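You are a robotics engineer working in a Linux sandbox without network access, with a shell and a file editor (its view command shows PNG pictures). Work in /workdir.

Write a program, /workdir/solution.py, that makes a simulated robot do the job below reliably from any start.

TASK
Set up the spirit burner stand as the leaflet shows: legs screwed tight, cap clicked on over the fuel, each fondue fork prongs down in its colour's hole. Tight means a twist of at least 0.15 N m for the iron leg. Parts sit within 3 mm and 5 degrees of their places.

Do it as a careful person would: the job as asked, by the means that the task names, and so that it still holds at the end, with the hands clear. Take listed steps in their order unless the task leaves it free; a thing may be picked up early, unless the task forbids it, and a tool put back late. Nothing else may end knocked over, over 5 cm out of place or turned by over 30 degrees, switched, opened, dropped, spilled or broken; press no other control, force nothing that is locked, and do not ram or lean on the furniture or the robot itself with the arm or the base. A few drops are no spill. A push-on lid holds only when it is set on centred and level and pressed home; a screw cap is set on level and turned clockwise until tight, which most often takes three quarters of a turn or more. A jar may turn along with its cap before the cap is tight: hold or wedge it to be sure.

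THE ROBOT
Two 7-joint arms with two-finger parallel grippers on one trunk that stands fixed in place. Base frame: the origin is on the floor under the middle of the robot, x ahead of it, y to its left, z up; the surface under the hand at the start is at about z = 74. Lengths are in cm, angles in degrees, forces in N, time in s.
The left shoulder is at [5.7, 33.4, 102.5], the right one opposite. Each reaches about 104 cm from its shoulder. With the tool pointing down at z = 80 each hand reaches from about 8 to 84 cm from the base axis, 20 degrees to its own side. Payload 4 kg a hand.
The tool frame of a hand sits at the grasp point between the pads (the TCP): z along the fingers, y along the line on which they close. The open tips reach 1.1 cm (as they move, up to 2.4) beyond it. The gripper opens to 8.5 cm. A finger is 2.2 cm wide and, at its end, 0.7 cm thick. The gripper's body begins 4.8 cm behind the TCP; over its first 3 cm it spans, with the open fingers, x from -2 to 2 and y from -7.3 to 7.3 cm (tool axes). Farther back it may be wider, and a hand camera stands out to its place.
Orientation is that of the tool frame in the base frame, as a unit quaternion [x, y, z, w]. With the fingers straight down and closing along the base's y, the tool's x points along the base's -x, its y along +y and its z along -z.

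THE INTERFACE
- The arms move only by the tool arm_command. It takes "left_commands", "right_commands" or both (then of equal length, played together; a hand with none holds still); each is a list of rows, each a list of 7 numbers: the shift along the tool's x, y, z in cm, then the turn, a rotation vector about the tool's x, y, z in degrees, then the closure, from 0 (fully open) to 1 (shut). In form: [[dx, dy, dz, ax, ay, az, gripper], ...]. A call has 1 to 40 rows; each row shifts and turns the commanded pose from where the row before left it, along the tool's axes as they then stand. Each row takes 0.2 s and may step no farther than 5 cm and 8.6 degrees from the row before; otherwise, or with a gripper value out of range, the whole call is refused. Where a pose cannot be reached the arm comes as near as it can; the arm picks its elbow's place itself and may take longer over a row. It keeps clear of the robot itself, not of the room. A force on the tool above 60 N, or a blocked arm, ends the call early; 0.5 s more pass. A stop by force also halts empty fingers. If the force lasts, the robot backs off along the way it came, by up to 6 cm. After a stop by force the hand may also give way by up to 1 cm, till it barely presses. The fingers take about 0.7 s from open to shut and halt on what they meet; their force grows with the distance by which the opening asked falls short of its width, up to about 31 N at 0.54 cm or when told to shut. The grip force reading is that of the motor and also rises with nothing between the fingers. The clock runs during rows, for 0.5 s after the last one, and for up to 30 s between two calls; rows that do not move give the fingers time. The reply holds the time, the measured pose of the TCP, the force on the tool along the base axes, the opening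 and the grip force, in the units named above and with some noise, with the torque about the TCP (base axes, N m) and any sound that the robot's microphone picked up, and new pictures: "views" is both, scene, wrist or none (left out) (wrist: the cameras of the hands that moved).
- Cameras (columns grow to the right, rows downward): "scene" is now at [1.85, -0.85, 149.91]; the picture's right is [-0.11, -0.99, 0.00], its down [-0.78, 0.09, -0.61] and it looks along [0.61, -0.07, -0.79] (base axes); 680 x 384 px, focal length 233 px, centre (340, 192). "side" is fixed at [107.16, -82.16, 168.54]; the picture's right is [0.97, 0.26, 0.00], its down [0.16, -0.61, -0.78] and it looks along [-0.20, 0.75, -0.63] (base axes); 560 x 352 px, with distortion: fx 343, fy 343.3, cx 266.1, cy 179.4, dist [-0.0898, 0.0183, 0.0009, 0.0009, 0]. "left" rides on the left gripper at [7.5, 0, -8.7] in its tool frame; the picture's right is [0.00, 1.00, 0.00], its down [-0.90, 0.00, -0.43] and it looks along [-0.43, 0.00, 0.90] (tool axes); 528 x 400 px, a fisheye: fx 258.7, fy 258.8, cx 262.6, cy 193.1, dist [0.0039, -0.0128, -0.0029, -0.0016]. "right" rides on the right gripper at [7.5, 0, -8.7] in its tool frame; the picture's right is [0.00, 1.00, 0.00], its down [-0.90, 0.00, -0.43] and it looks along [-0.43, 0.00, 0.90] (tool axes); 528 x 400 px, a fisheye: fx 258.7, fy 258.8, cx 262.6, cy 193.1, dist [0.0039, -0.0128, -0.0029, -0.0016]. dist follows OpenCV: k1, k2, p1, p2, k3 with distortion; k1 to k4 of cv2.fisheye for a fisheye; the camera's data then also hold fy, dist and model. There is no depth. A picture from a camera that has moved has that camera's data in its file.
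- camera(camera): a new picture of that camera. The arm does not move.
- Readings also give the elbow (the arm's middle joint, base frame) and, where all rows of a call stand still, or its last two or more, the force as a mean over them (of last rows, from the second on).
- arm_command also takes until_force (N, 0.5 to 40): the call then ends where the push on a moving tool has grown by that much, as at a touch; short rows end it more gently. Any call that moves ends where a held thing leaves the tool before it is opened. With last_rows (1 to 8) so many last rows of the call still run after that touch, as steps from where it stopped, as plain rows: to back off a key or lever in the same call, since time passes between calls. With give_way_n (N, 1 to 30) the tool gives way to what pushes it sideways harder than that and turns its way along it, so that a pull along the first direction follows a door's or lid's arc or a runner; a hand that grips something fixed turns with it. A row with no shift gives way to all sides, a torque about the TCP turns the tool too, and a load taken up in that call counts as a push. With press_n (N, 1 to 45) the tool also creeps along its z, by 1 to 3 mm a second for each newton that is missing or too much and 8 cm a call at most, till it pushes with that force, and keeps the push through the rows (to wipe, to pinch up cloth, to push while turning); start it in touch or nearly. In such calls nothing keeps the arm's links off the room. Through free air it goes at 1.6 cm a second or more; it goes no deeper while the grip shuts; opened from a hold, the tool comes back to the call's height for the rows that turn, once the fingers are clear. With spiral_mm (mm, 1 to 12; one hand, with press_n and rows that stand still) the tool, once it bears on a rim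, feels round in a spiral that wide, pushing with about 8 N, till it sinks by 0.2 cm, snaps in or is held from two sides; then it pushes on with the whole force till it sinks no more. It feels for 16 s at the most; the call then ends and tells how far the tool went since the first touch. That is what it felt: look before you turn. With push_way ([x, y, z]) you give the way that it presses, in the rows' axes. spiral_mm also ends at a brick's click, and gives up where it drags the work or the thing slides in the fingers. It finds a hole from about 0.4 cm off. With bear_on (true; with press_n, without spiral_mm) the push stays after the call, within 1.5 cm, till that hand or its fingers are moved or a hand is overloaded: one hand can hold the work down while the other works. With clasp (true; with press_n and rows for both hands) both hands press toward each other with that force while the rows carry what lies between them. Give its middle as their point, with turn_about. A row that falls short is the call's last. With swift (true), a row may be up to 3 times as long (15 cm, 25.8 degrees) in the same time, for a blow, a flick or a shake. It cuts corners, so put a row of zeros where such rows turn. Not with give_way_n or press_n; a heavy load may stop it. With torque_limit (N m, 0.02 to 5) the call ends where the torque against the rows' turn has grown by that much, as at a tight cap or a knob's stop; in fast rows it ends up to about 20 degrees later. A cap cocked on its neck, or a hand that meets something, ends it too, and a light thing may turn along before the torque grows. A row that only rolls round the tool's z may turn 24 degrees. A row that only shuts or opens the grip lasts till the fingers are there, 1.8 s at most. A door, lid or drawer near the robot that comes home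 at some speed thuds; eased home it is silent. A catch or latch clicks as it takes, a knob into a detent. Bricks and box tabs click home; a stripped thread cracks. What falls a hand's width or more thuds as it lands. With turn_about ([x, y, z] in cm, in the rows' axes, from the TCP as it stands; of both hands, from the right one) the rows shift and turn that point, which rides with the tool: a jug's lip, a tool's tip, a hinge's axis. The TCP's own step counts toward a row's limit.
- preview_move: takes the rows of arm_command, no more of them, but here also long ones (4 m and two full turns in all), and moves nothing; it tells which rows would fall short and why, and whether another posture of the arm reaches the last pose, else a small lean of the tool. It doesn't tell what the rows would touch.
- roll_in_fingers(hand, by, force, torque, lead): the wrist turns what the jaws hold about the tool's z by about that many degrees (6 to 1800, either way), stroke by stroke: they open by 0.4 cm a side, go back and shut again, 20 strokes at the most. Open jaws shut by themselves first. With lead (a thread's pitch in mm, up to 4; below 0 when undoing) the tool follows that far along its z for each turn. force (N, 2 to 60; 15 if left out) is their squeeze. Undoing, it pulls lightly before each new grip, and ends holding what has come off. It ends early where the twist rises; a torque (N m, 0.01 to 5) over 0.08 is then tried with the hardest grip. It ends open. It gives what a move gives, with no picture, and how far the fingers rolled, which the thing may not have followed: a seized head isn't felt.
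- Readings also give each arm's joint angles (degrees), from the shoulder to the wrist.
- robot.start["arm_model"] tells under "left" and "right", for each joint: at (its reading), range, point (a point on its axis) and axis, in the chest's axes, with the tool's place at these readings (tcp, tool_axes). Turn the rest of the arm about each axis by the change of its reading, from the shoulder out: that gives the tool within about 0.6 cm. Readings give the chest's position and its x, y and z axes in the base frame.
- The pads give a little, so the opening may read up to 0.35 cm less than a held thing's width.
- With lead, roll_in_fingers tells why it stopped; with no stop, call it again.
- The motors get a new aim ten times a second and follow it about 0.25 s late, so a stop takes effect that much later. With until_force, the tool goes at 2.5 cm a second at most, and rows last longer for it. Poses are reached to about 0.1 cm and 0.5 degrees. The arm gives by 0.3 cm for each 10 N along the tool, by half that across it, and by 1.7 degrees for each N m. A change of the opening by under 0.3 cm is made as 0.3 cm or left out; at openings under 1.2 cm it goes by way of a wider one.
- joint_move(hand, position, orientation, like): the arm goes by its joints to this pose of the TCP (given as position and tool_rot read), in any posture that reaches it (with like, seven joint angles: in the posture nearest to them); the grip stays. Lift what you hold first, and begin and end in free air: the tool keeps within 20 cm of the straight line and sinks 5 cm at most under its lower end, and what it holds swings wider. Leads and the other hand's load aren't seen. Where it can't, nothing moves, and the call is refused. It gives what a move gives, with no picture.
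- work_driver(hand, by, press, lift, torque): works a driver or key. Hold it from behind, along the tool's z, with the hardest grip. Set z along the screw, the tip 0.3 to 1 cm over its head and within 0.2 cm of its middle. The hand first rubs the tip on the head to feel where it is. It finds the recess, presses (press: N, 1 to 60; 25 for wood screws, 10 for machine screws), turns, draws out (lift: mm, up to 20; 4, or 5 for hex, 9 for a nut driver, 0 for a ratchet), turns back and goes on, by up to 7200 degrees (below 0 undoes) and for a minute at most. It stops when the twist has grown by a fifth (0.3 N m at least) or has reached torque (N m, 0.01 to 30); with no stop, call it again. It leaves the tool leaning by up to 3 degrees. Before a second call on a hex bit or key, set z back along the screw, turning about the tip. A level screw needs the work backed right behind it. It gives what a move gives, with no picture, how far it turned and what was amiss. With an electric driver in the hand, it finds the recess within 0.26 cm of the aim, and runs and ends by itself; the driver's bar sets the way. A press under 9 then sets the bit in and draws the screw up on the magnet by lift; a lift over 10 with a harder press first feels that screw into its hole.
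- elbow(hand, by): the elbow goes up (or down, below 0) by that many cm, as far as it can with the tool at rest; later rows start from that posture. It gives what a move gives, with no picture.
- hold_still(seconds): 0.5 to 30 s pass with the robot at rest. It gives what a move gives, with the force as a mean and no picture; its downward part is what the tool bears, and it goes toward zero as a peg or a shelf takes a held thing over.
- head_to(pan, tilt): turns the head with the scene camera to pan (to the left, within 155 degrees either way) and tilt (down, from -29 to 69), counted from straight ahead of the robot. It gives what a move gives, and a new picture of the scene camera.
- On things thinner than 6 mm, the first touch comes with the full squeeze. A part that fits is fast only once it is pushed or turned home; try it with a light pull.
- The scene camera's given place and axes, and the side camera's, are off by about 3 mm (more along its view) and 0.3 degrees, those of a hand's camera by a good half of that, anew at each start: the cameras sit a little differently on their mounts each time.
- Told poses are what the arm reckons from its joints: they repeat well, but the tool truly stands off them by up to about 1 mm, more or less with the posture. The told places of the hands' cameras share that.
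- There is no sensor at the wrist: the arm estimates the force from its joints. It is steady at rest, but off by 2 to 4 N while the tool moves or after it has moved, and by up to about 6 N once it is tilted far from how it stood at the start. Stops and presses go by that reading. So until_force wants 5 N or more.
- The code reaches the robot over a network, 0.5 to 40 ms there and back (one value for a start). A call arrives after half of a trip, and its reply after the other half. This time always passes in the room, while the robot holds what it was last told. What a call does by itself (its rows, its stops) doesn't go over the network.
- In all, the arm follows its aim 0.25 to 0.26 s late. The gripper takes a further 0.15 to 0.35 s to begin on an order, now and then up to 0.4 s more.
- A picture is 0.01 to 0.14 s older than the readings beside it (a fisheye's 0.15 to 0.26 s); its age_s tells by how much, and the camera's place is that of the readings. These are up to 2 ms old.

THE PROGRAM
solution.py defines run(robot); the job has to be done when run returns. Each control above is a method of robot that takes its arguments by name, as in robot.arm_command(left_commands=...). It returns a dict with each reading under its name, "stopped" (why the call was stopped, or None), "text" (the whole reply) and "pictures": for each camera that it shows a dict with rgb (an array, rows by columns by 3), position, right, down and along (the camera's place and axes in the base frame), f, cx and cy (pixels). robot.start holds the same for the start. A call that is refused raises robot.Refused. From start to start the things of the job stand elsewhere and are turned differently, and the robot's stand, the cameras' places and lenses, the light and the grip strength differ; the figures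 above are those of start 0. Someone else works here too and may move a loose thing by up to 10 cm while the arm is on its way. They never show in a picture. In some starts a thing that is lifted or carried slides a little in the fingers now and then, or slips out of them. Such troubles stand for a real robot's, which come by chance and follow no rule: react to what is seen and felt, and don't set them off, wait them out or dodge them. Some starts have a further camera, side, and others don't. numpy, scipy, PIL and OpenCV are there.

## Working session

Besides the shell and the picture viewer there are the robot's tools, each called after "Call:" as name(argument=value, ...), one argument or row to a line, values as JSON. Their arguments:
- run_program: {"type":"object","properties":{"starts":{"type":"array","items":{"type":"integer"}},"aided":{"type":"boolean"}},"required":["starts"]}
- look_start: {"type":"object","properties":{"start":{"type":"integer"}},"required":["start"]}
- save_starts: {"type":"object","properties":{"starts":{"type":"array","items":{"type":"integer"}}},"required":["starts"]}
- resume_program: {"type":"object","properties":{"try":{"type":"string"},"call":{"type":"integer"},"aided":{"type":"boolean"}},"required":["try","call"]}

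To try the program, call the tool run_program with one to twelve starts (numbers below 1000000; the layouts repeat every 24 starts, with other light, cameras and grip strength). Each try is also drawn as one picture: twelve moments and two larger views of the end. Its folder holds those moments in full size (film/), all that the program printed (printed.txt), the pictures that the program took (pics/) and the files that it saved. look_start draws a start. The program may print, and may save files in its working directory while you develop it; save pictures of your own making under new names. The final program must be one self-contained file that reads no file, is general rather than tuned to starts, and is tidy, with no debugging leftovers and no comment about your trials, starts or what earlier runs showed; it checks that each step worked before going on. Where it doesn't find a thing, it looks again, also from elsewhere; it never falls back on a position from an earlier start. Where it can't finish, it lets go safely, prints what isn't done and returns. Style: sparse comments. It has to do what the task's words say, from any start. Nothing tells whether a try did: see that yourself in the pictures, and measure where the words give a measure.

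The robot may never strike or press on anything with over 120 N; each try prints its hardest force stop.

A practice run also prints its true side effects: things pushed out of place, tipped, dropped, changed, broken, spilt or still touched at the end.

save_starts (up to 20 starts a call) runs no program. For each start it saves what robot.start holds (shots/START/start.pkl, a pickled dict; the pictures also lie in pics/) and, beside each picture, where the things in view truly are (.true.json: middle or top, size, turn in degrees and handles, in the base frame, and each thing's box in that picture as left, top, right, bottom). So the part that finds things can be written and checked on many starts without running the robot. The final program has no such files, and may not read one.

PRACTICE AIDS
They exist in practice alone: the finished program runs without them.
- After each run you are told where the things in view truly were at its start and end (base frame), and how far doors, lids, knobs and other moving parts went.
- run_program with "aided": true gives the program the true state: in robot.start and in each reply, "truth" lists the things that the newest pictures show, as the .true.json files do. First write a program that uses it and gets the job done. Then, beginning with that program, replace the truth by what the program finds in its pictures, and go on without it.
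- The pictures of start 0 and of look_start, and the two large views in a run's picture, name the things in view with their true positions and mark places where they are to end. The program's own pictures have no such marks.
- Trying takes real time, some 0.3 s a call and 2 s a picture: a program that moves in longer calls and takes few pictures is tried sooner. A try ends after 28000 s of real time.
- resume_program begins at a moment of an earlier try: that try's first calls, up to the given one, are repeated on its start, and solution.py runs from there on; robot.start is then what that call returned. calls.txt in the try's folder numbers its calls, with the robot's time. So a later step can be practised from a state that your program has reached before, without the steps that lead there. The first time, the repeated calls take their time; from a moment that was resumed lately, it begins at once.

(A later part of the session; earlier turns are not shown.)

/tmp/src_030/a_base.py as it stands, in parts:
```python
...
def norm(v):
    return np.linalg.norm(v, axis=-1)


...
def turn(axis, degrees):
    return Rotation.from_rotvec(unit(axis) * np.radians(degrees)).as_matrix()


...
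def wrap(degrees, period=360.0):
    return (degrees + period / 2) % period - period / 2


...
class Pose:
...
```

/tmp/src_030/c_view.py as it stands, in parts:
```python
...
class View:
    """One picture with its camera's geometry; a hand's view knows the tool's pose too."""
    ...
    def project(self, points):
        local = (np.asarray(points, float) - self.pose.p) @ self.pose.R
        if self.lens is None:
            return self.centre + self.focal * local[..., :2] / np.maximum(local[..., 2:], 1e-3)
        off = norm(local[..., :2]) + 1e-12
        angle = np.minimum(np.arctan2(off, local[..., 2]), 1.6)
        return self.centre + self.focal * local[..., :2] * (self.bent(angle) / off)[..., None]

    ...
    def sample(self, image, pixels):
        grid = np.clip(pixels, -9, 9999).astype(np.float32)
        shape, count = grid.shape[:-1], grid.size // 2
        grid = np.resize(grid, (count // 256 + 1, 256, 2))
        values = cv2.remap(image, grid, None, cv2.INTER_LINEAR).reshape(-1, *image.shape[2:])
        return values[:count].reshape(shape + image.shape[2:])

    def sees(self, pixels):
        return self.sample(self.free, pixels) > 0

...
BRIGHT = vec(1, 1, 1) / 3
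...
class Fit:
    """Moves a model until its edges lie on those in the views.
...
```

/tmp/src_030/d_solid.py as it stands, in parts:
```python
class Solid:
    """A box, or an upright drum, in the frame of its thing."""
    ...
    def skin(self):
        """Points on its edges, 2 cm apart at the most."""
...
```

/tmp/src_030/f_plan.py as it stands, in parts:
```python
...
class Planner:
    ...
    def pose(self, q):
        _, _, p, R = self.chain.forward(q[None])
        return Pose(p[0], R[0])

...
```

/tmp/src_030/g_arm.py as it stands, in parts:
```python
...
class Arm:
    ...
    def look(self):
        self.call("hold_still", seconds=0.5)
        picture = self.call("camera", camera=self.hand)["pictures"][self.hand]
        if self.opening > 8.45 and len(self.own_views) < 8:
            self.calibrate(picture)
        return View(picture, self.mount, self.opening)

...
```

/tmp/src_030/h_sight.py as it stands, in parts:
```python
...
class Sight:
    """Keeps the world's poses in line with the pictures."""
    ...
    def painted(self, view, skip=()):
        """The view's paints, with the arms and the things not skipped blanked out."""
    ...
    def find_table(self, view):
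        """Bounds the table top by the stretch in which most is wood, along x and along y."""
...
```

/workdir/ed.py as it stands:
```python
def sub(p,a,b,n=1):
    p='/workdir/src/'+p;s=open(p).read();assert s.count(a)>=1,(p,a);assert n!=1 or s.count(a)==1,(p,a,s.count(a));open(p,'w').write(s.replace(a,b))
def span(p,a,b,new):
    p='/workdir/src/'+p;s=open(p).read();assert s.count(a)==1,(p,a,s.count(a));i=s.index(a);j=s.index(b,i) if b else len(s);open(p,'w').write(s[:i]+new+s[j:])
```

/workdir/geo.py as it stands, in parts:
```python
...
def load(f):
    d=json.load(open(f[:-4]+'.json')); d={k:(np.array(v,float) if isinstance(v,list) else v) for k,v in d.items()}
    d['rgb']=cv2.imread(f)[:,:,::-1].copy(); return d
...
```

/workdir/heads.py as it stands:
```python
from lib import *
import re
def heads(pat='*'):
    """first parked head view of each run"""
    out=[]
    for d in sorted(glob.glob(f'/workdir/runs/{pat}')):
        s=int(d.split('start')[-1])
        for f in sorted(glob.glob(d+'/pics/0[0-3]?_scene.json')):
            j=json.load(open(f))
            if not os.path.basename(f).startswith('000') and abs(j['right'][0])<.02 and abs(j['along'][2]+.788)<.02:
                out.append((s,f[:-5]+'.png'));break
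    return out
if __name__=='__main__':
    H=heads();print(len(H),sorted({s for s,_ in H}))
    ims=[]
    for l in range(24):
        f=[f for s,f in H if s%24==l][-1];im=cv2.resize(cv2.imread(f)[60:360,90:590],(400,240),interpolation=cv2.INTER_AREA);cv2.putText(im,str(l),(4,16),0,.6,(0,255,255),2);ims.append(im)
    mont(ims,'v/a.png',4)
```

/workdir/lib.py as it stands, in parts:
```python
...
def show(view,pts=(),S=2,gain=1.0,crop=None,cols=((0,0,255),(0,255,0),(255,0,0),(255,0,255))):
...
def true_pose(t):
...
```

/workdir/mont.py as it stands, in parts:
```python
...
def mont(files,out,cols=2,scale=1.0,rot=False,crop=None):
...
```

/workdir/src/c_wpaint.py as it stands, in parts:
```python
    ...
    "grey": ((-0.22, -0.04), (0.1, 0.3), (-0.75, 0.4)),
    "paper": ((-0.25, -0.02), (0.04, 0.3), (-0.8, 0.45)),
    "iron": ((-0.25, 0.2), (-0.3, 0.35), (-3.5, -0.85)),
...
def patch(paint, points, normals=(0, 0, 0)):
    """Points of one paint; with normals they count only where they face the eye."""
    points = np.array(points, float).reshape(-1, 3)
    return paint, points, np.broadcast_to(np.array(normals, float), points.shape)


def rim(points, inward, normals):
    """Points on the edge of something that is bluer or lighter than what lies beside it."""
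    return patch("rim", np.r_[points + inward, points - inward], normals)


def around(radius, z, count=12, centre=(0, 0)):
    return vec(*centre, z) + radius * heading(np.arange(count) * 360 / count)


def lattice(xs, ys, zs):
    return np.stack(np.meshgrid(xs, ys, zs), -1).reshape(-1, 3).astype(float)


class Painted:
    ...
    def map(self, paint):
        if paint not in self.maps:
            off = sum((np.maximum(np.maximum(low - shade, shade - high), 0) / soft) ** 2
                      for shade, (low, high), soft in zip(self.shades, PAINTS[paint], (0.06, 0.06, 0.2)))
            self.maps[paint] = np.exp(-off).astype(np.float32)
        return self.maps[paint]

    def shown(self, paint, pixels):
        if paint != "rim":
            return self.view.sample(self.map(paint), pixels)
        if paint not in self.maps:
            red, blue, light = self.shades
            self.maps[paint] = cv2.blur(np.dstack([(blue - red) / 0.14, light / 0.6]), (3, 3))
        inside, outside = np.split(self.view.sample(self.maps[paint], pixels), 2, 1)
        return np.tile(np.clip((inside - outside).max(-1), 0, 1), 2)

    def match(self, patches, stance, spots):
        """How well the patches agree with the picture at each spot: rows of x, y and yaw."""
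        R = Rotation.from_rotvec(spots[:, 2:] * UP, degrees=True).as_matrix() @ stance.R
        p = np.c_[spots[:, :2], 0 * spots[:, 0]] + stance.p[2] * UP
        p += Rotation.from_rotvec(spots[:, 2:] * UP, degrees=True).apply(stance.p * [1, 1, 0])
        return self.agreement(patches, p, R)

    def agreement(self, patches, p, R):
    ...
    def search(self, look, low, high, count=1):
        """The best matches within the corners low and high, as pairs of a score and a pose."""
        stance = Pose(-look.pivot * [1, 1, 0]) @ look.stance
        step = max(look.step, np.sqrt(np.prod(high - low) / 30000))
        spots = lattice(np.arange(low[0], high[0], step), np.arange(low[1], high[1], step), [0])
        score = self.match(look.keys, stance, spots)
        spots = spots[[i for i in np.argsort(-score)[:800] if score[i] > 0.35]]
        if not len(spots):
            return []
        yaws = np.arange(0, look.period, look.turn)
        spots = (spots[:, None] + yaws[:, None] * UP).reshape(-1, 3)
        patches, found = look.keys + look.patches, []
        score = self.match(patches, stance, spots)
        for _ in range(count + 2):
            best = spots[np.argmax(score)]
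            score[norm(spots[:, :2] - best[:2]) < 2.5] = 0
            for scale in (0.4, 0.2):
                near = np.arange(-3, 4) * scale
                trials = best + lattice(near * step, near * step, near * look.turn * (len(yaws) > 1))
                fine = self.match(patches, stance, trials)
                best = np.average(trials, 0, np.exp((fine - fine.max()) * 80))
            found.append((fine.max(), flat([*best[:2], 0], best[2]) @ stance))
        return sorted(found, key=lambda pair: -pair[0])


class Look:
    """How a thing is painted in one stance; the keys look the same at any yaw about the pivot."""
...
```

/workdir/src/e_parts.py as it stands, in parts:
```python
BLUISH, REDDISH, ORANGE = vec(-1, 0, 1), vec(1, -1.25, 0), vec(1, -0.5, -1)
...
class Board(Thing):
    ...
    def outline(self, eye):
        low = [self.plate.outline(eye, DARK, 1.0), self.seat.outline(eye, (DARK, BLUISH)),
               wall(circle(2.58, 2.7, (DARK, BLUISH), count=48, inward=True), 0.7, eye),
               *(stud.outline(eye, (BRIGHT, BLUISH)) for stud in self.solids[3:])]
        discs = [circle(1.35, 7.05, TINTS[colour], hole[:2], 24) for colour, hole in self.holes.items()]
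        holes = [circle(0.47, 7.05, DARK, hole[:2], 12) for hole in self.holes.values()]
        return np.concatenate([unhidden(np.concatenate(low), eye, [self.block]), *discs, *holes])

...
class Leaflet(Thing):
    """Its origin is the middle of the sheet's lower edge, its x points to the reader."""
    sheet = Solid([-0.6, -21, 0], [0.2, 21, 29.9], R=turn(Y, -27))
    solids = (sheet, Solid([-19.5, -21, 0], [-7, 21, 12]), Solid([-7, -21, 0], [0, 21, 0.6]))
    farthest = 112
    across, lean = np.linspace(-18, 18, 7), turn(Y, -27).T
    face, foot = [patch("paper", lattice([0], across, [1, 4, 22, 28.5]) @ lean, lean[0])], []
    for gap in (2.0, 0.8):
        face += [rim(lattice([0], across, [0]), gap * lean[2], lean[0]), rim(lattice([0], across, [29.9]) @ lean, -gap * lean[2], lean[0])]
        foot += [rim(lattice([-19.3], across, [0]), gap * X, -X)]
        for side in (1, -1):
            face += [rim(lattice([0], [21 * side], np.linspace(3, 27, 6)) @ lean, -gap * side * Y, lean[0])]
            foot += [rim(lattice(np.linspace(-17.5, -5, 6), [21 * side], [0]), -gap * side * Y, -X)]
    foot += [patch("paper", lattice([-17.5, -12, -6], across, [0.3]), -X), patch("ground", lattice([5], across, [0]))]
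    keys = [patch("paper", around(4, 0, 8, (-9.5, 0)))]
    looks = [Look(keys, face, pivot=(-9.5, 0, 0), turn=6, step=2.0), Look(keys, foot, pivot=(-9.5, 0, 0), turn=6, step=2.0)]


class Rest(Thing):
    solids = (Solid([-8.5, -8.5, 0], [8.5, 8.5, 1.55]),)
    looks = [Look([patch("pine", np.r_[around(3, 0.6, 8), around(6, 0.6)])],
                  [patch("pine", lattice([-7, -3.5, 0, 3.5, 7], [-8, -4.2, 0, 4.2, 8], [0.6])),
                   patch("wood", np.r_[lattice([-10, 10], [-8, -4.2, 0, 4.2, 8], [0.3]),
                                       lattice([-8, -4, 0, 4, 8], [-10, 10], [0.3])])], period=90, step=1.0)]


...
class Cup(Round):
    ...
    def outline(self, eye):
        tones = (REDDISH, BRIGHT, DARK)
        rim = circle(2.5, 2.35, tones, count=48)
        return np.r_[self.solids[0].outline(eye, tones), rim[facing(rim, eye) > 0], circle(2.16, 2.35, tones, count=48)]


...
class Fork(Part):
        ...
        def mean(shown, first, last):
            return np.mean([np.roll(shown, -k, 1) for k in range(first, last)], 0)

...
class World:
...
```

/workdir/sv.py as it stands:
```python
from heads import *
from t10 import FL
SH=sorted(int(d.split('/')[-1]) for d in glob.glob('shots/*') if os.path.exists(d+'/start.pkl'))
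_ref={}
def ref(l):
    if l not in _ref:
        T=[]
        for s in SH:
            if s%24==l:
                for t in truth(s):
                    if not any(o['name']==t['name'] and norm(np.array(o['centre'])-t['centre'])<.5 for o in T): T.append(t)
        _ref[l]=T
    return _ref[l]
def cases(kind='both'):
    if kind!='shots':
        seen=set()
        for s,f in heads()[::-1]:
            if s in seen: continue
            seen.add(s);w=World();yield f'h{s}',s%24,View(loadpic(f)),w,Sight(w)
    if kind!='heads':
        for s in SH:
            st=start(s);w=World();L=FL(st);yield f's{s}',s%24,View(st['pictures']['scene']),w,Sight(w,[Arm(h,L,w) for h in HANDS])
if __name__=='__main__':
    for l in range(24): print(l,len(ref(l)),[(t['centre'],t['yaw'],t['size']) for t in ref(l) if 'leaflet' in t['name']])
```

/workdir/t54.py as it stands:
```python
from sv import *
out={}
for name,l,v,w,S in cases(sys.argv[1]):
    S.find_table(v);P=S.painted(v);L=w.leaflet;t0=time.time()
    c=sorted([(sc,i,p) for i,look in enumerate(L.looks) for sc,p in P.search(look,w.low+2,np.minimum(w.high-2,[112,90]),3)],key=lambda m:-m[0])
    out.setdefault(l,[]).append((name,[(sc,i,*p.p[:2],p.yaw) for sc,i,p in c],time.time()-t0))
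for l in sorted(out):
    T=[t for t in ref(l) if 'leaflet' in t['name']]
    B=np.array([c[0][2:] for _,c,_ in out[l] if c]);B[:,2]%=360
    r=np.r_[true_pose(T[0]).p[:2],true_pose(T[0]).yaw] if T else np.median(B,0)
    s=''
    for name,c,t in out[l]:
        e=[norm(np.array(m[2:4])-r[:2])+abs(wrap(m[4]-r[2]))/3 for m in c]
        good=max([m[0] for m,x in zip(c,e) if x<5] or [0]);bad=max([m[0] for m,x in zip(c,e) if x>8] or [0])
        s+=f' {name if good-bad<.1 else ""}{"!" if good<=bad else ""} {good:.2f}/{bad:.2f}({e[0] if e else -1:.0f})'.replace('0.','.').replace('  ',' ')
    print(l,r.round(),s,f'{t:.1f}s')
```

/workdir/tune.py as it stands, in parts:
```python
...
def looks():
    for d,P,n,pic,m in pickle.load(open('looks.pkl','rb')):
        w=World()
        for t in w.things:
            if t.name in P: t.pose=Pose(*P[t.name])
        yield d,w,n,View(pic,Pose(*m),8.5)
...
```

```bash
cd /workdir; cat > /tmp/e1.py <<'E'
from ed import *
sub('c_wpaint.py','''            self.maps[paint] = cv2.blur(np.dstack([(blue - red) / 0.14, light / 0.6]), (3, 3))
''','''            unprinted = cv2.morphologyEx(np.dstack([(blue - red) / 0.12, light / 0.5]), cv2.MORPH_CLOSE, np.ones((7, 7)))
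            self.maps[paint] = cv2.blur(unprinted, (3, 3))
''')
E
PYTHONPATH=. python /tmp/e1.py; python t54.py both
```

```text
0 [ 89.  10. 179.]  .92/.72(3) .96/.72(0) .96/.69(0) s24! .00/.77(112) s48! .66/.72(112) s1008 .86/.77(3) .92/.72(0) .95/.70(0) s1080! .00/.75(112) .80/.66(1) 1.4s
1 [ 41. -10.   0.]  .94/.68(2) .95/.72(2) .95/.69(2) .99/.72(1) .99/.58(2) .99/.60(1) .87/.68(2) .99/.61(1) .99/.62(1) .87/.68(2) 1.4s
2 [42. -3.  0.]  .98/.68(0) .98/.68(0) .99/.65(1) .98/.68(1) .98/.68(1) .98/.69(1) .81/.63(4) .98/.70(0) .98/.70(0) 1.5s
3 [ 85.   5. 176.]  .90/.67(1) .91/.69(1) s27! .00/.67(91) .74/.61(1) .85/.62(1) s1035 .65/.63(1) s1059! .00/.68(91) s1083! .00/.63(86) .94/.73(2) 1.5s
4 [ 85.   5. 179.]  .91/.66(1) .96/.66(1) .87/.66(1) s28! .00/.65(113) .87/.63(1) .91/.67(1) s1036! .00/.65(102) s1060! .00/.62(110) .90/.64(1) s1108! .00/.66(111) 1.5s
5 [46. -4.  0.]  .99/.76(0) .99/.72(0) .99/.66(0) .99/.60(0) .99/.60(1) .99/.66(1) .99/.54(1) .99/.52(0) .99/.70(1) .84/.65(1) 1.5s
6 [46. -4.  0.]  .99/.63(1) .99/.58(1) .99/.78(1) .99/.65(1) .99/.62(0) .99/.72(0) .99/.65(1) .99/.61(0) .99/.64(1) 1.5s
7 [ 45. -14.  -4.]  .99/.61(1) .99/.66(0) .99/.59(1) .99/.66(0) .99/.55(0) .99/.69(1) .99/.60(0) .99/.65(0) .99/.71(0) .99/.61(0) 1.5s
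8 [ 85.   5. 177.]  .89/.63(1) .90/.73(1) s8! .00/.66(100) s32 .79/.71(1) s56! .00/.65(101) .88/.65(3) .92/.65(0) s1064! .00/.67(79) .81/.67(1) .87/.67(1) 1.5s
9 [41. -6.  1.]  .97/.71(1) .98/.62(1) .99/.64(1) .99/.66(0) .99/.61(1) .99/.62(1) .99/.64(1) .91/.62(1) .99/.65(1) 1.5s
10 [ 79.  31. 178.]  h106! .00/.91(27) h10! .00/.94(27) s10! .00/.65(91) s34! .00/.61(72) s58! .00/.80(27) s1018! .00/.75(27) s1042! .00/.62(93) s1066! .00/.66(27) s1090! .00/.66(92) s1114! .00/.62(92) 1.5s
11 [ 85.  15. 180.]  .86/.68(1) h35 .76/.72(1) .86/.63(1) s35! .00/.73(103) s59 .65/.62(2) s1019! .00/.70(103) .88/.71(1) .78/.66(4) .88/.75(1) s1115! .00/.75(106) 1.5s
12 [41. -4.  0.]  .99/.63(0) .99/.59(0) .99/.54(1) .99/.61(1) .99/.62(1) .99/.56(0) .99/.56(1) .99/.53(0) .99/.65(0) 1.5s
13 [41. -4.  0.]  .99/.59(1) .99/.55(1) .99/.64(1) .99/.64(1) s1021! .00/.68(52) .99/.66(1) .99/.56(1) .99/.56(1) .99/.60(1) 1.5s
14 [ 83.   9. 176.]  .89/.72(1) .90/.67(1) s14 .65/.63(1) s38! .00/.68(97) s62! .00/.62(106) s1022 .74/.67(2) .81/.68(1) s1070! .00/.63(96) s1094! .00/.62(96) s1118 .67/.65(1) 1.4s
15 [ 85.   6. 180.]  .90/.72(1) s15! .00/.67(105) .86/.67(1) s63! .00/.66(100) s1023! .00/.62(91) .96/.71(0) .92/.67(2) s1095! .00/.68(106) s1119 .75/.66(2) 1.4s
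16 [ 83.   2. 183.]  h112 .77/.69(0) .92/.71(0) .92/.68(0) s40! .00/.64(110) .92/.71(1) .91/.69(0) .85/.68(1) .85/.62(1) s1120! .00/.71(107) 1.4s
17 [45. -4. -3.]  .99/.67(0) .99/.56(0) .98/.54(0) .99/.73(0) .98/.63(0) s1073! .00/.67(67) s1097! .00/.76(68) .99/.63(0) 1.4s
18 [ 90.   0. 180.]  .97/.67(0) .94/.74(0) .92/.70(0) s42! .00/.64(115) .97/.66(1) .85/.74(2) s1074! .00/.59(114) s1098! .00/.60(90) .93/.71(1) 1.5s
19 [43. -3.  1.]  .99/.66(0) .99/.67(0) .99/.66(1) .89/.64(4) .99/.64(1) .99/.62(1) .99/.65(0) .99/.63(1) 1.6s
20 [ 84.  -5. 177.]  .95/.65(1) .95/.66(1) s20! .00/.61(97) s44! .00/.55(111) s1028! .00/.60(114) s1052! .00/.60(110) .87/.68(1) s1100 .67/.62(1) .76/.61(1) 1.6s
21 [ 91.  -0. 179.]  .97/.76(2) .96/.69(1) s21 .67/.65(1) s45! .00/.70(123) s1029! .67/.67(104) .88/.62(1) s1077 .67/.64(1) .84/.73(1) s1125 .81/.71(1) 1.6s
22 [ 82.   6. 178.]  .90/.65(3) s22! .00/.59(91) .94/.70(3) .84/.68(4) s1054! .00/.60(90) s1078! .00/.58(110) s1102 .67/.61(3) s1126! .00/.61(89) 1.5s
23 [ 74.  46. 177.]  h119! .00/.92(45) h23! .00/.84(46) s23! .00/.69(62) s47! .00/.62(49) s1031! .00/.61(63) s1055! .00/.87(45) s1079! .00/.66(61) s1103! .00/.81(113) s1127! .00/.65(68) 1.5s
```

```bash
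cd /workdir; cat > t55.py <<'E'
from sv import *
ims=[]
for name,l,v,w,S in cases('both'):
    if name not in sys.argv[1:]: continue
    S.find_table(v);P=S.painted(v);L=w.leaflet
    c=sorted([(sc,i,p) for i,look in enumerate(L.looks) for sc,p in P.search(look,w.low+2,np.minimum(w.high-2,[112,90]),3)],key=lambda m:-m[0])
    a=c[0];b=next(m for m in c if norm(m[2].p-a[2].p)+abs(wrap(m[2].yaw-a[2].yaw))/3>8)
    for m in (a,b): print(name,round(m[0],2),m[1],np.array([P.agreement([q],m[2].p[None],m[2].R[None])[0] for q in L.looks[m[1]].keys+L.looks[m[1]].patches]).round(2))
    v.rgb=v.rgb*(.6+.4*P.view.free[...,None])
    ims.append(show(v,[m[2]@np.concatenate([q[1] for q in L.looks[m[1]].patches]) for m in (b,a)],3)[::1][:,200:1840][::1])
mont([cv2.resize(i,None,fx=.6,fy=.6,interpolation=cv2.INTER_AREA) for i in ims],'v/a.png',2)
E
python t55.py h101 h112 s1021 s1097
```

```text
h112 0.77 0 [0.99 0.68 0.92 0.71 0.85 0.62 0.99 0.68 0.89 0.59]
h112 0.69 1 [0.89 0.64 0.84 0.68 0.51 0.76 0.64 0.61 0.9 ]
h101 0.99 1 [0.99 0.99 0.99 0.99 0.99 0.99 0.99 1.   0.98]
h101 0.76 1 [0.93 0.55 0.99 0.99 0.5  0.86 0.99 0.71 0.72]
s1021 0.68 1 [0.67 0.61 0.61 0.99 0.55 0.59 0.8  0.59 0.93]
s1021 0.67 1 [0.68 0.62 0.69 0.96 0.5  0.41 0.76 0.57 0.78]
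s1097 0.76 1 [0.77 0.7  0.99 0.99 0.52 0.79 0.82 0.62 0.85]
s1097 0.69 1 [0.78 0.55 0.75 0.86 0.53 0.66 0.6  0.63 0.96]
```

View /workdir/v/a.png

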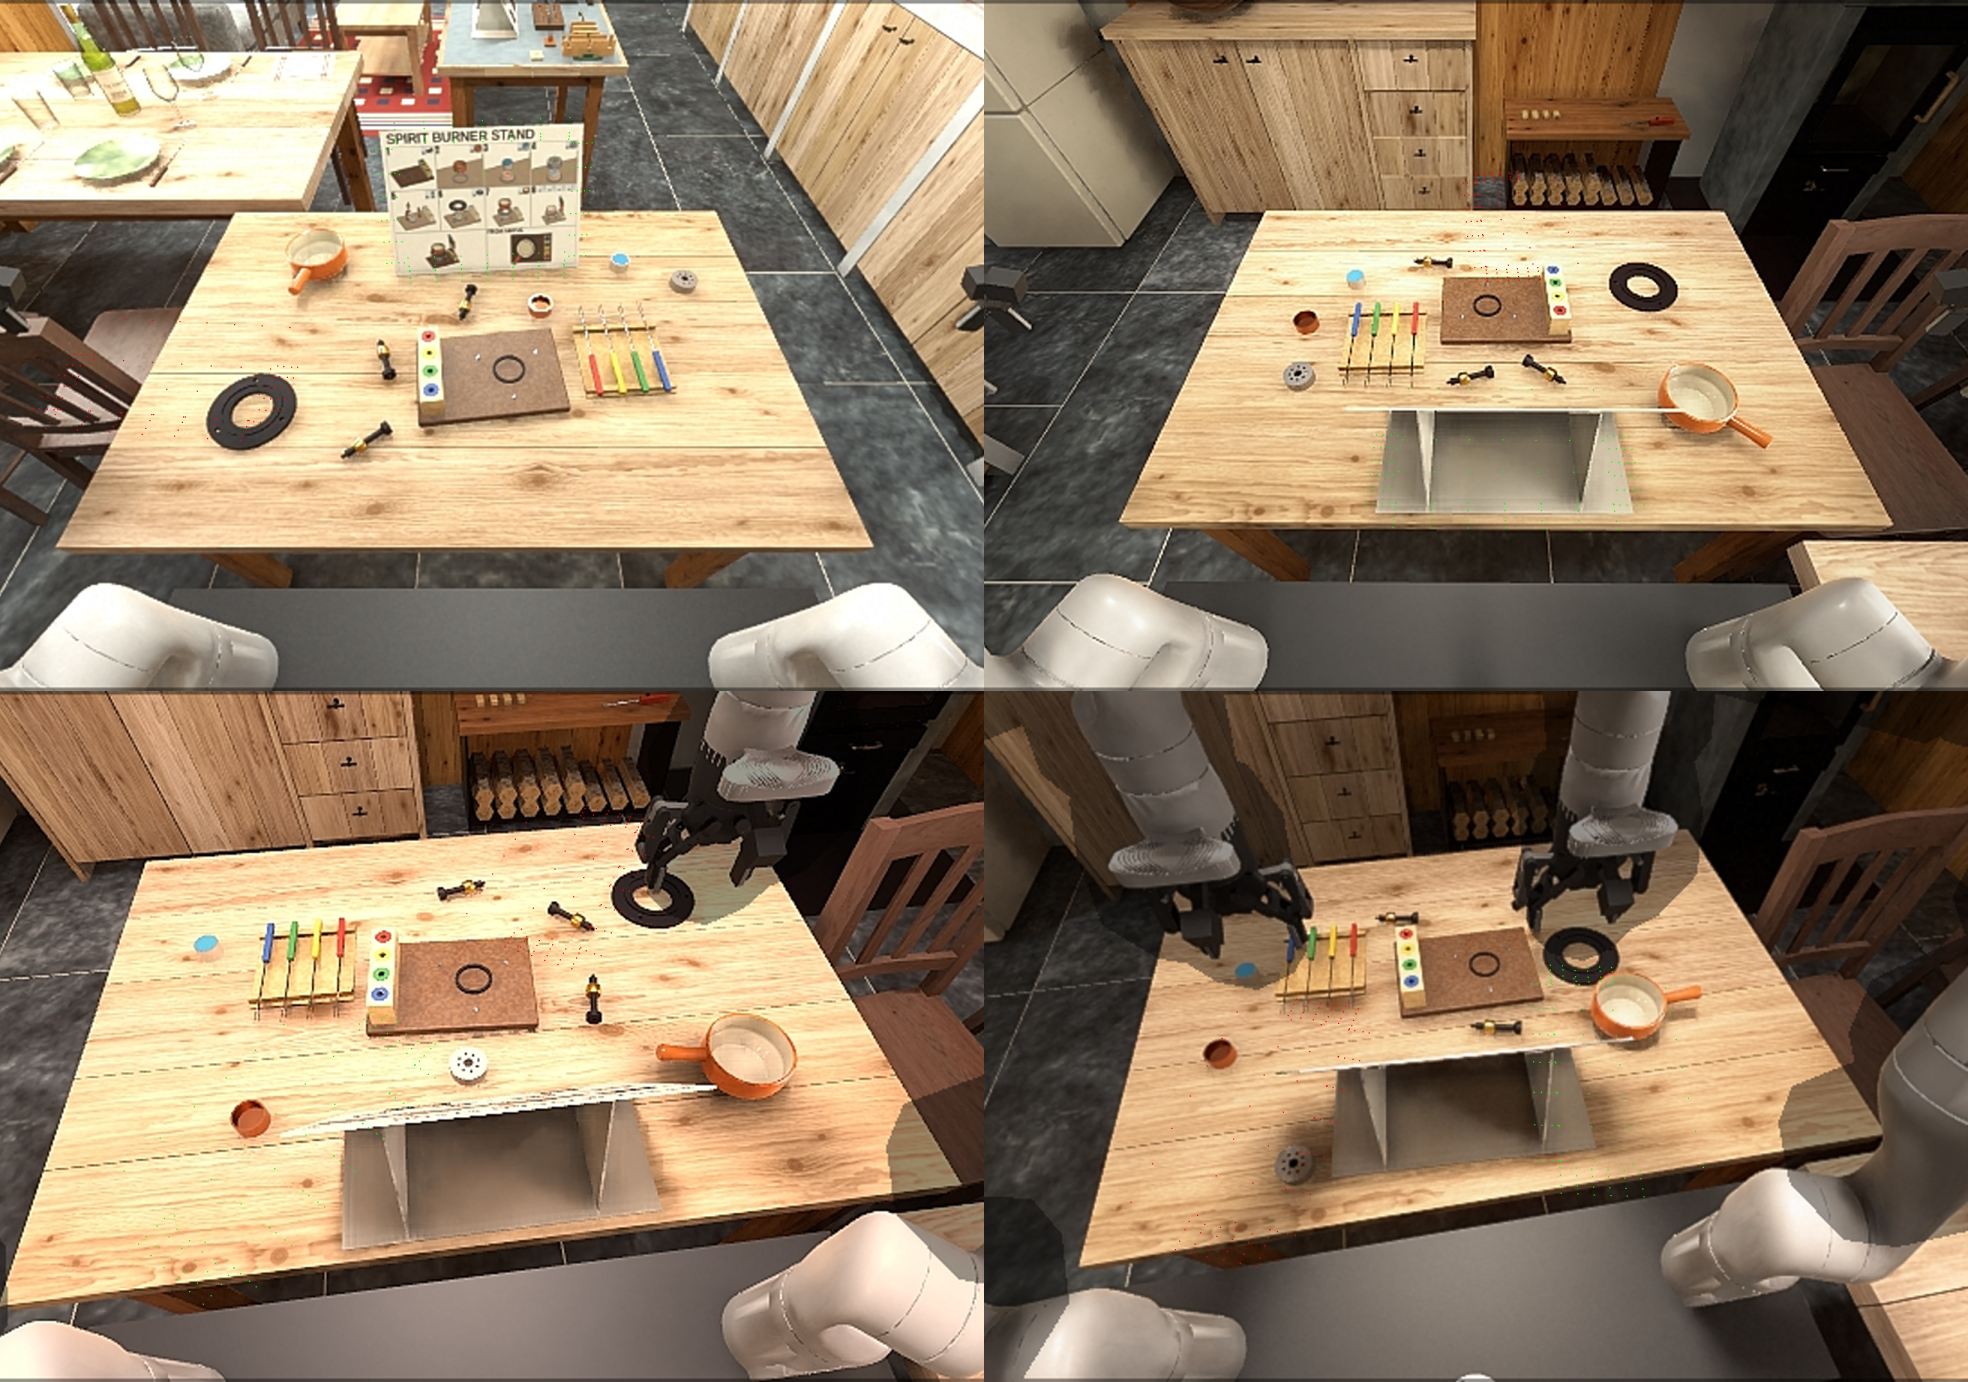

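```bash
cd /workdir; cat > t56.py <<'E'
from sv import *
# cache painted views with leaflet references
R={};C=[]
for name,l,v,w,S in cases('both'):
    S.find_table(v);P=S.painted(v);L=w.leaflet
    T=[t for t in ref(l) if 'leaflet' in t['name']]
    if T: R[l]=true_pose(T[0])
    elif l not in R:
        p=P.search(L.looks[0],w.low+2,np.minimum(w.high-2,[112,90]),1)[0][1]
        sheet=Solid([-0.3,-21,0],[0,21,29.9],R=turn(Y,-27))
        f=Fit([v],lambda eye:sheet.outline(eye,(BRIGHT,BLUISH,BLUISH),1.5),p,[2,2,0,0,0,6],(12,7,4,2.5),p);R[l]=f.pose;print(l,f.pose.p[:2].round(1),round(f.pose.yaw),round(f.score,2),end='; ')
    pts=R[l]@(Leaflet.sheet.skin() if not T else lattice([-19,-12,-5],np.linspace(-22,22,12),[0]))
    if P.view.sees(v.project(pts)).mean()>.97: C.append((name,l,P.view.rgb.astype(np.uint8),P.view.free,v.pose.p,v.pose.R,v.focal,v.centre,w.low,w.high,R[l].p,R[l].R))
pickle.dump(C,open('leaf.pkl','wb'));print(len(C))
E
python t56.py
```

```text
0 [91.1  9. ] -179 0.69; 23 [84.2  2.7] 179 0.99; 21 [89.2 -0.6] -180 0.9; 18 [90.7  0. ] -180 0.7; 16 [83.7  1.2] -176 0.7; 14 [84.3  9.3] 178 0.86; 10 [85.8  4.5] 180 0.9; 8 [84.8  5. ] 179 0.98; 3 [85.6  4.3] -179 0.99; 20 [85.2 -5. ] 179 0.93; 15 [85.8  4.3] -180 0.7; 22 [85.4  4.2] -180 1.0; 4 [86.   4.1] -179 0.92; 11 [85.6 14.7] -180 0.59; 153
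```

```bash
cd /workdir; cat > t57.py <<'E'
from lib import *
C=pickle.load(open('leaf.pkl','rb'))
def mk(c):
    v=View.__new__(View);v.rgb=c[2].astype(np.float32);v.free=c[3];v.pose=Pose(c[4],c[5]);v.focal,v.centre,v.lens,v.tool=c[6],c[7],None,None
    w=World();w.low,w.high=c[8],c[9];return v,w,Pose(c[10],c[11])
if __name__=='__main__':
  for c in C[int(sys.argv[1])::int(sys.argv[2])]:
    v,w,r=mk(c);P=Sight(w).painted(v);L=w.leaflet;t0=time.time()
    ms=sorted([(sc,i,p) for i,look in enumerate(L.looks) for sc,p in P.search(look,w.low+2,np.minimum(w.high-2,[112,90]),3)],key=lambda m:-m[0])
    e=[norm(p.p-r.p)+abs(wrap(p.yaw-r.yaw))/3 for _,_,p in ms]
    good=max([m[0] for m,x in zip(ms,e) if x<5] or [0]);bad=max([m[0] for m,x in zip(ms,e) if x>8] or [0])
    print(c[0],int(r.p[0]>60),round(good,2),round(bad,2),round(e[0],1),round(time.time()-t0,1),flush=True)
E
cat > t57.sh <<'E'
python t57.py 0 2 > /tmp/l0 & python t57.py 1 2 > /tmp/l1; wait
cat /tmp/l0 /tmp/l1 | python -c "
import sys,numpy as np
r=[l.split() for l in sys.stdin];a=np.array([x[1:] for x in r],float)
for k in (0,1):
    b=a[a[:,0]==k];print('far' if k else 'near',len(b),'good',np.percentile(b[:,1],[0,5,50]),'bad',np.percentile(b[:,2],[50,95,100]),'err',np.percentile(b[:,3],[50,95,100]),'t',b[:,4].mean().round(1))
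print([r[i][:5] for i in np.argsort(a[:,1]-a[:,2])[:6]])"
E
cat > /tmp/e1.py <<'E'
from ed import *
sub('c_wpaint.py','''"paper": ((-0.25, -0.02), (0.04, 0.3), (-0.8, 0.45))''','''"paper": ((-0.25, 0.0), (0.03, 0.3), (-1.0, 0.5))''')
span('c_wpaint.py','        if paint not in self.maps:\n            red, blue','    def match(self','''        if paint not in self.maps:
            red, blue, light = self.shades
            unprinted = cv2.morphologyEx(np.dstack([light / 0.5, self.map("paper")]), cv2.MORPH_CLOSE, np.ones((7, 7)))
            self.maps[paint] = cv2.blur(np.dstack([cv2.medianBlur(blue - red, 5) / 0.12, unprinted]), (2, 2))
        inside, outside = np.split(self.view.sample(self.maps[paint], pixels), 2, 1)
        return np.tile(np.clip((inside - outside)[..., :2].max(-1), 0, 1) * inside[..., 2], 2)

''')
sub('c_wpaint.py','''        score = self.match(look.keys, stance, spots)
        spots = spots[[i for i in np.argsort(-score)[:800] if score[i] > 0.35]]
''','''        if look.keys:
            score = self.match(look.keys, stance, spots)
            spots = spots[[i for i in np.argsort(-score)[:500] if score[i] > 0.35]]
''')
span('e_parts.py','    across, lean = ','\n\nclass Rest','''    across, lean = np.linspace(-19, 19, 10), turn(Y, -27).T
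    face, foot = [], []
    for gap in (2.0, 0.9):
        face += [rim(lattice([0], across, [0]), gap * lean[2], lean[0]), rim(lattice([0], across, [29.9]) @ lean, -gap * lean[2], lean[0])]
        foot += [rim(lattice([-19.3], across, [0]), gap * X, -X)]
        for side in (1, -1):
            face += [rim(lattice([0], [21 * side], np.linspace(3, 27, 6)) @ lean, -gap * side * Y, lean[0])]
            foot += [rim(lattice(np.linspace(-17.5, -4, 6), [21 * side], [0]), -gap * side * Y, -X)]
    looks = [Look([], face, pivot=(-9.5, 0, 0), turn=8, step=2.5), Look([], foot, pivot=(-9.5, 0, 0), turn=8, step=2.5)]
''')
E
PYTHONPATH=. python /tmp/e1.py; time bash t57.sh
```

```text
near 91 good [0.    0.935 0.99 ] bad [0.6   0.745 0.81 ] err [ 0.5  1.1 52.7] t 2.1
far 62 good [0.   0.   0.93] bad [0.675 0.75  0.77 ] err [  1.7    45.525 119.5  ] t 1.9
[['s1021', '0', '0', '0.66', '52.7'], ['s1115', '1', '0', '0.66', '46.3'], ['s1095', '1', '0', '0.61', '119.5'], ['s1074', '1', '0', '0.57', '108.9'], ['s1023', '1', '0', '0.56', '51.4'], ['s20', '1', '0', '0.54', '30.8']]
real	2m40.095s
user	4m51.383s
sys	0m17.941s
```

```bash
cd /workdir; cat > /tmp/e1.py <<'E'
from ed import *
span('c_wpaint.py','def rim(','\n\ndef around','''def rim(points, inward):
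    """Pairs of points astride the edge of some paper, which is bluer or lighter than what lies beside it."""
    return [patch("rim", np.r_[points + gap * inward, points - gap * inward]) for gap in (2.0, 0.9)]
''')
span('e_parts.py','    across, lean = ','\n\nclass Rest','''    across, high, deep, lean = np.linspace(-19, 19, 10), np.linspace(3, 27, 6), np.linspace(-17.5, -4, 6), turn(Y, -27).T
    face = [*rim(lattice([0], across, [0]), lean[2]), *rim(lattice([0], across, [29.9]) @ lean, -lean[2]),
            *rim(lattice([0], [21], high) @ lean, -Y), *rim(lattice([0], [-21], high) @ lean, Y)]
    foot = [*rim(lattice([-19.3], across, [0]), X), *rim(lattice(deep, [21], [0]), -Y), *rim(lattice(deep, [-21], [0]), Y)]
    looks = [Look([], face, pivot=(-9.5, 0, 0), turn=6, step=2.0), Look([], foot, pivot=(-9.5, 0, 0), turn=6, step=2.0)]
''')
E
PYTHONPATH=. python /tmp/e1.py; time bash t57.sh
```

```text
near 91 good [0.   0.   0.99] bad [0.84 0.99 0.99] err [ 0.5 79.5 88.9] t 4.5
far 62 good [0.   0.   0.93] bad [0.69 0.76 0.8 ] err [ 1.7  74.33 90.3 ] t 4.2
[['s1039', '0', '0', '0.99', '79.1'], ['s1041', '0', '0', '0.99', '79.5'], ['s1063', '0', '0', '0.99', '79.2'], ['s1017', '0', '0', '0.99', '79.5'], ['s1065', '0', '0', '0.99', '79.7'], ['s1021', '0', '0', '0.82', '88.9']]
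real	5m36.804s
user	9m42.598s
sys	1m8.784s
```

```bash
cd /workdir; sort -k3,3n /tmp/l0 /tmp/l1 | awk '$2==1' | head -12 | tr '\n' ';'; cat > /tmp/e1.py <<'E'
from ed import *
sub('e_parts.py','''*rim(lattice(deep, [-21], [0]), Y)]''','''*rim(lattice(deep, [-21], [0]), Y),
            patch("paper", lattice([-18], across, [0]), -X)]''')
E
PYTHONPATH=. python /tmp/e1.py; cat > t58.py <<'E'
from t57 import *
ims=[]
for c in C:
    if c[0] not in sys.argv[1:]: continue
    v,w,r=mk(c);P=Sight(w).painted(v);L=w.leaflet
    ms=sorted([(sc,i,p) for i,look in enumerate(L.looks) for sc,p in P.search(look,w.low+2,np.minimum(w.high-2,[112,90]),3)],key=lambda m:-m[0])
    a=(0,int(r.p[0]<60),r);b=next(m for m in ms if norm(m[2].p-r.p)+abs(wrap(m[2].yaw-r.yaw))/3>8)
    for m in (a,b): print(c[0],round(m[0],2),m[1],np.array([P.agreement([q],m[2].p[None],m[2].R[None])[0] for q in L.looks[m[1]].patches]).round(2))
    v.rgb=v.rgb*(.6+.4*P.view.free[...,None])
    ims.append(show(v,[m[2]@np.concatenate([q[1] for q in L.looks[m[1]].patches]) for m in (b,a)],3)[:800,400:1640])
mont([cv2.resize(i,None,fx=.7,fy=.7,interpolation=cv2.INTER_AREA) for i in ims],'v/a.png',2)
E
python t58.py s1115 s1095 s1021 h112
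```

```text
s1023 1 0 0.58 75.8 3.0;s1074 1 0 0.61 90.3 3.2;s1095 1 0 0.64 76.5 3.0;s1115 1 0 0.66 46.4 3.4;s20 1 0 0.57 80.4 2.9;h112 1 0.8 0.68 1.6 4.7;h23 1 0.86 0.69 1.4 4.3;s1076 1 0.87 0.65 2.2 4.1;s1072 1 0.88 0.66 1.3 4.3;s11 1 0.88 0.63 0.8 5.3;h110 1 0.89 0.69 1.0 4.5;h35 1 0.89 0.73 2.9 4.1;h112 0 0 [0.61 0.99 0.7  0.62 0.95 0.94 0.67 0.67]
h112 0.68 1 [0.62 0.56 0.78 0.49 0.9  0.53 0.74]
s1021 0 1 [0.35 0.53 0.18 0.28 0.4  0.4  0.44]
s1021 0.68 1 [0.81 0.69 0.43 0.55 0.99 0.89 0.73]
s1095 0 0 [0.7  0.92 1.   0.61 0.98 0.99 0.64 0.8 ]
s1095 0.65 1 [0.63 0.63 0.78 0.56 0.53 0.52 0.91]
s1115 0 0 [0.6  0.59 1.   0.93 0.99 0.99 0.99 0.99]
s1115 0.67 1 [0.59 0.56 0.99 0.99 0.55 0.55 0.71]
```

View /workdir/v/a.png

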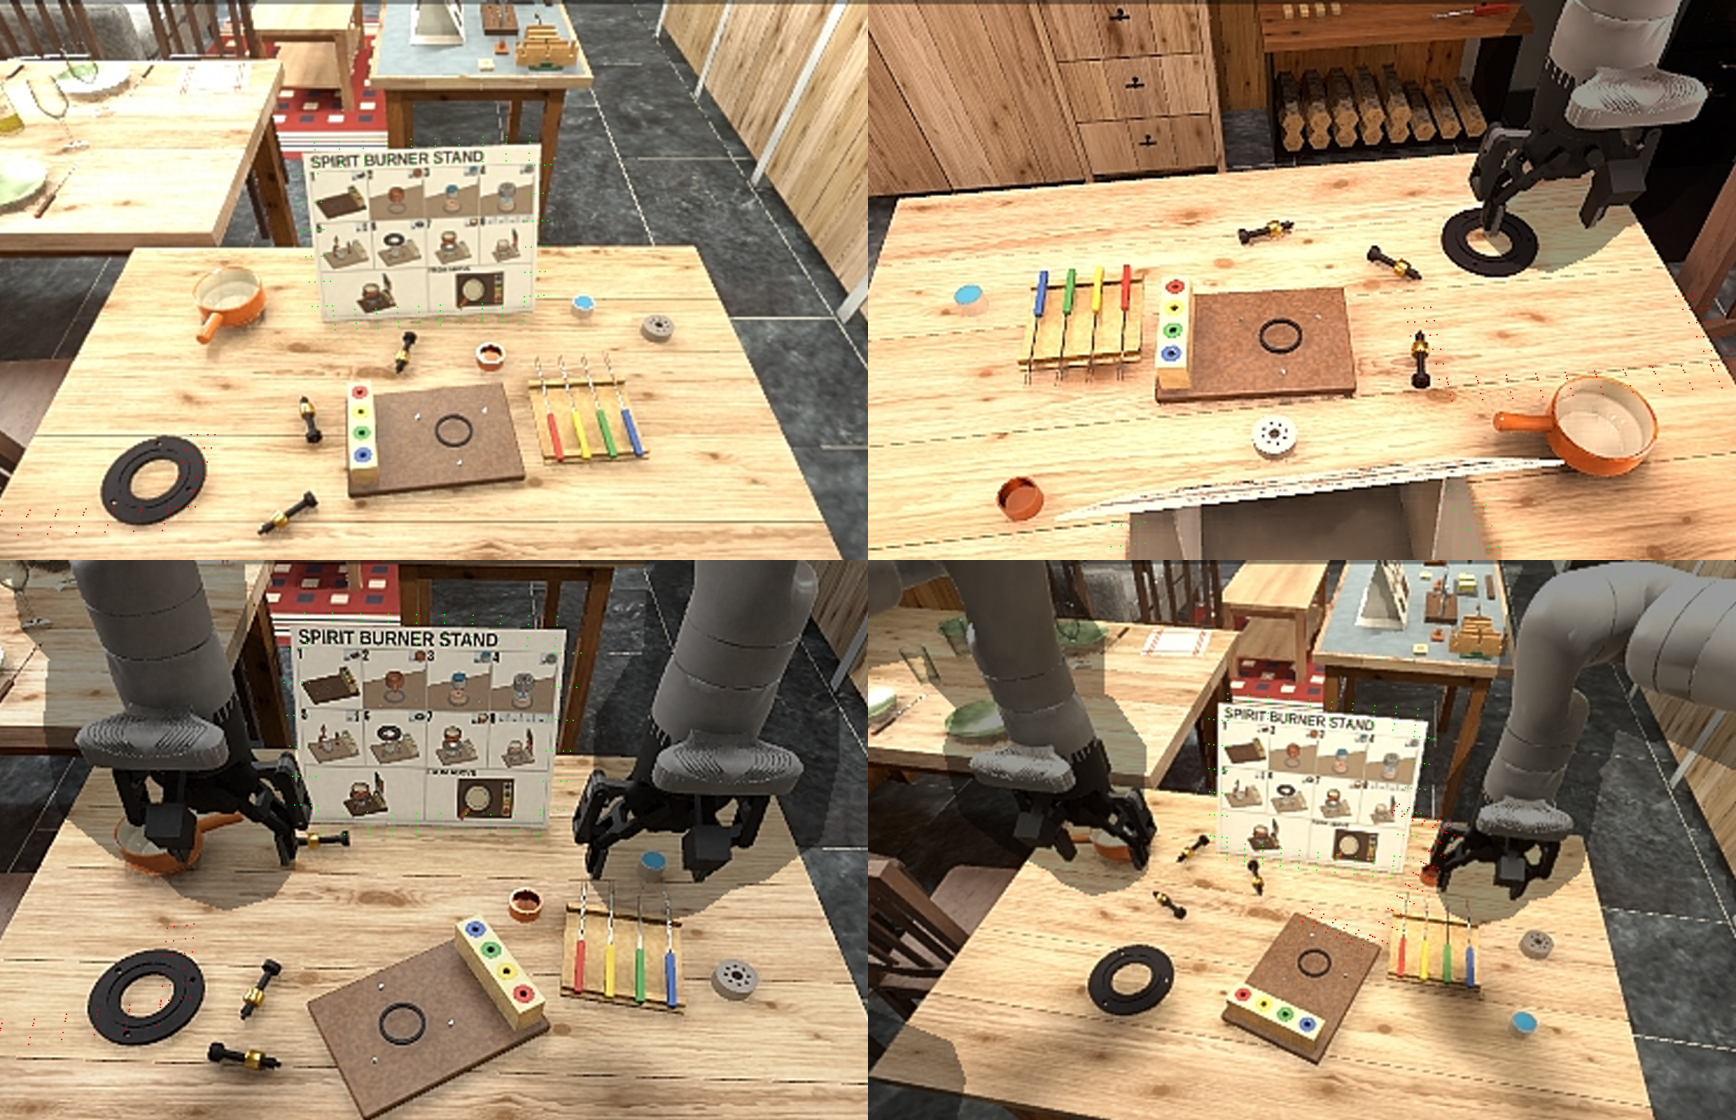

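```bash
cd /workdir; cat > /tmp/e1.py <<'E'
from ed import *
sub('c_wpaint.py','''"paper": ((-0.25, 0.0), (0.03, 0.3), (-1.0, 0.5))''','''"card": ((-0.25, 0.04), (-0.02, 0.3), (-0.9, 0.5))''')
span('c_wpaint.py','def rim(','\n\ndef around','''def rim(points, inward, depths=(0.9, 2)):
    """Pairs of points astride the edge of some card, which differs from what lies beside it."""
    return [patch("rim", np.r_[points + depth * inward, points - min(depth, 2) * inward]) for depth in depths]
''')
span('c_wpaint.py','        if paint not in self.maps:\n            red, blue','    def match(self','''        if paint not in self.maps:
            red, blue, light = self.shades
            unprinted = cv2.morphologyEx(np.dstack([light, self.map("card")]), cv2.MORPH_CLOSE, np.ones((5, 5)))
            self.maps[paint] = cv2.blur(np.dstack([cv2.medianBlur(blue - red, 5), unprinted]), (2, 2))
        inside, outside = np.split(self.view.sample(self.maps[paint], pixels), 2, 1)
        step = (inside - outside)[..., 0] / 0.14 + np.abs(inside - outside)[..., 1] / 0.4
        return np.tile(np.clip(step, 0, 1) * inside[..., 2], 2)

''')
span('e_parts.py','    across, high, deep','\n\nclass Rest','''    across, high, deep, lean = np.linspace(-19, 19, 10), np.linspace(3, 27, 6), np.linspace(-17.5, -4, 6), turn(Y, -27).T
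    looks = [Look([], [*rim(lattice([0], across, [0]), lean[2]), *rim(lattice([0], across, [29.9]) @ lean, -lean[2], [1.2]),
                       *rim(lattice([0], [21], high) @ lean, -Y, [1.2]), *rim(lattice([0], [-21], high) @ lean, Y, [1.2]),
                       patch("grey", lattice([0], across, [1.5, 4, 9]) @ lean)], turn=6, step=1.5),
             Look([], [*rim(lattice([-19.3], across, [0]), X), *rim(lattice(deep, [21], [0]), -Y, (0.9, 2, 9, 17)),
                       *rim(lattice(deep, [-21], [0]), Y, (0.9, 2, 9, 17)), patch("card", [-19, 0, 0], -X),
                       patch("ground", np.r_[lattice([4], across, [0]), lattice(deep, [-23, 23], [0])])], turn=6, step=2.0)]
''')
sub('e_parts.py','    farthest = 112\n','')
E
PYTHONPATH=. python /tmp/e1.py; sed -i 's/np.minimum(w.high-2,\[112,90\])/np.maximum(w.high-2,[95,0])/' t57.py t58.py; grep -n farthest src/*; time bash t57.sh
```

```text
src/e_parts.py:29:    solids, looks, outline, farthest, symmetry = (), (), None, 100, 360
src/h_sight.py:87:            high = np.minimum(world.high - 2, [thing.farthest, 90])
src/i_choice.py:156:        """How far an arm must stretch to turn a leg on the farthest stud."""
near 2 good [0.94   0.9425 0.965 ] bad [0.67  0.724 0.73 ] err [0.75  0.885 0.9  ] t 6.4
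far 13 good [0.78  0.786 0.94 ] bad [0.72 0.78 0.81] err [1.5 1.8 1.8] t 6.3
[['h112', '1', '0.78', '0.76', '1.5'], ['h23', '1', '0.79', '0.74', '1.7'], ['h104', '1', '0.88', '0.74', '1.3'], ['h119', '1', '0.86', '0.72', '1.8'], ['h117', '1', '0.97', '0.81', '1.3'], ['h20', '1', '0.91', '0.71', '1.6']]Traceback (most recent call last):
  File "/workdir/t57.py", line 9, in <module>
    ms=sorted([(sc,i,p) for i,look in enumerate(L.looks) for sc,p in P.search(look,w.low+2,np.maximum(w.high-2,[95,0]),3)],key=lambda m:-m[0])
                                                                     ~~~~~~~~^^^^^^^^^^^^^^^^^^^^^^^^^^^^^^^^^^^^^^^^^^^^
  File "/workdir/src/c_wpaint.py", line 107, in search
    score = self.match(patches, stance, spots)
  File "/workdir/src/c_wpaint.py", line 75, in match
    return self.agreement(patches, p, R)
           ~~~~~~~~~~~~~~^^^^^^^^^^^^^^^
  File "/workdir/src/c_wpaint.py", line 83, in agreement
    seen = faces & self.view.sees(pixels)
                   ~~~~~~~~~~~~~~^^^^^^^^
  File "/workdir/src/c_view.py", line 69, in sees
    return self.sample(self.free, pixels) > 0
           ~~~~~~~~~~~^^^^^^^^^^^^^^^^^^^
  File "/workdir/src/c_view.py", line 65, in sample
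    values = cv2.remap(image, grid, None, cv2.INTER_LINEAR).reshape(-1, *image.shape[2:])
             ~~~~~~~~~^^^^^^^^^^^^^^^^^^^^^^^^^^^^^^^^^^^^^
cv2.error: OpenCV(4.12.0) /io/opencv/modules/imgproc/src/imgwarp.cpp:1713: error: (-215:Assertion failed) dst.cols < SHRT_MAX && dst.rows < SHRT_MAX && src.cols < SHRT_MAX && src.rows < SHRT_MAX in function 'remap'

Traceback (most recent call last):
  File "/workdir/t57.py", line 9, in <module>
    ms=sorted([(sc,i,p) for i,look in enumerate(L.looks) for sc,p in P.search(look,w.low+2,np.maximum(w.high-2,[95,0]),3)],key=lambda m:-m[0])
                                                                     ~~~~~~~~^^^^^^^^^^^^^^^^^^^^^^^^^^^^^^^^^^^^^^^^^^^^
  File "/workdir/src/c_wpaint.py", line 107, in search
    score = self.match(patches, stance, spots)
  File "/workdir/src/c_wpaint.py", line 75, in match
    return self.agreement(patches, p, R)
           ~~~~~~~~~~~~~~^^^^^^^^^^^^^^^
  File "/workdir/src/c_wpaint.py", line 83, in agreement
    seen = faces & self.view.sees(pixels)
                   ~~~~~~~~~~~~~~^^^^^^^^
  File "/workdir/src/c_view.py", line 69, in sees
    return self.sample(self.free, pixels) > 0
           ~~~~~~~~~~~^^^^^^^^^^^^^^^^^^^
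  File "/workdir/src/c_view.py", line 65, in sample
    values = cv2.remap(image, grid, None, cv2.INTER_LINEAR).reshape(-1, *image.shape[2:])
             ~~~~~~~~~^^^^^^^^^^^^^^^^^^^^^^^^^^^^^^^^^^^^^
cv2.error: OpenCV(4.12.0) /io/opencv/modules/imgproc/src/imgwarp.cpp:1713: error: (-215:Assertion failed) dst.cols < SHRT_MAX && dst.rows < SHRT_MAX && src.cols < SHRT_MAX && src.rows < SHRT_MAX in function 'remap'


real	0m55.794s
user	1m26.266s
sys	0m15.302s
```

```bash
cd /workdir; cat > t59.py <<'E'
from t57 import *
ims=[]
for c in C:
    if c[0] not in ('h9','h7','h101','h12'): continue
    v,w,r=mk(c)
    for s in (1,-1):
        pts=[r@np.array([[x,21*s,26.55] for x in (-12,-13,-14,-15,-16)]),r@np.array([[x,21*s,.3] for x in (0,-1,-2,-19.3)])]
        ims.append(show(v,pts,8,crop=(v.project(r@[-8,19*s,15]),30)))
mont(ims,'v/a.png',4)
E
python t59.py
```

```text
(no output)
```

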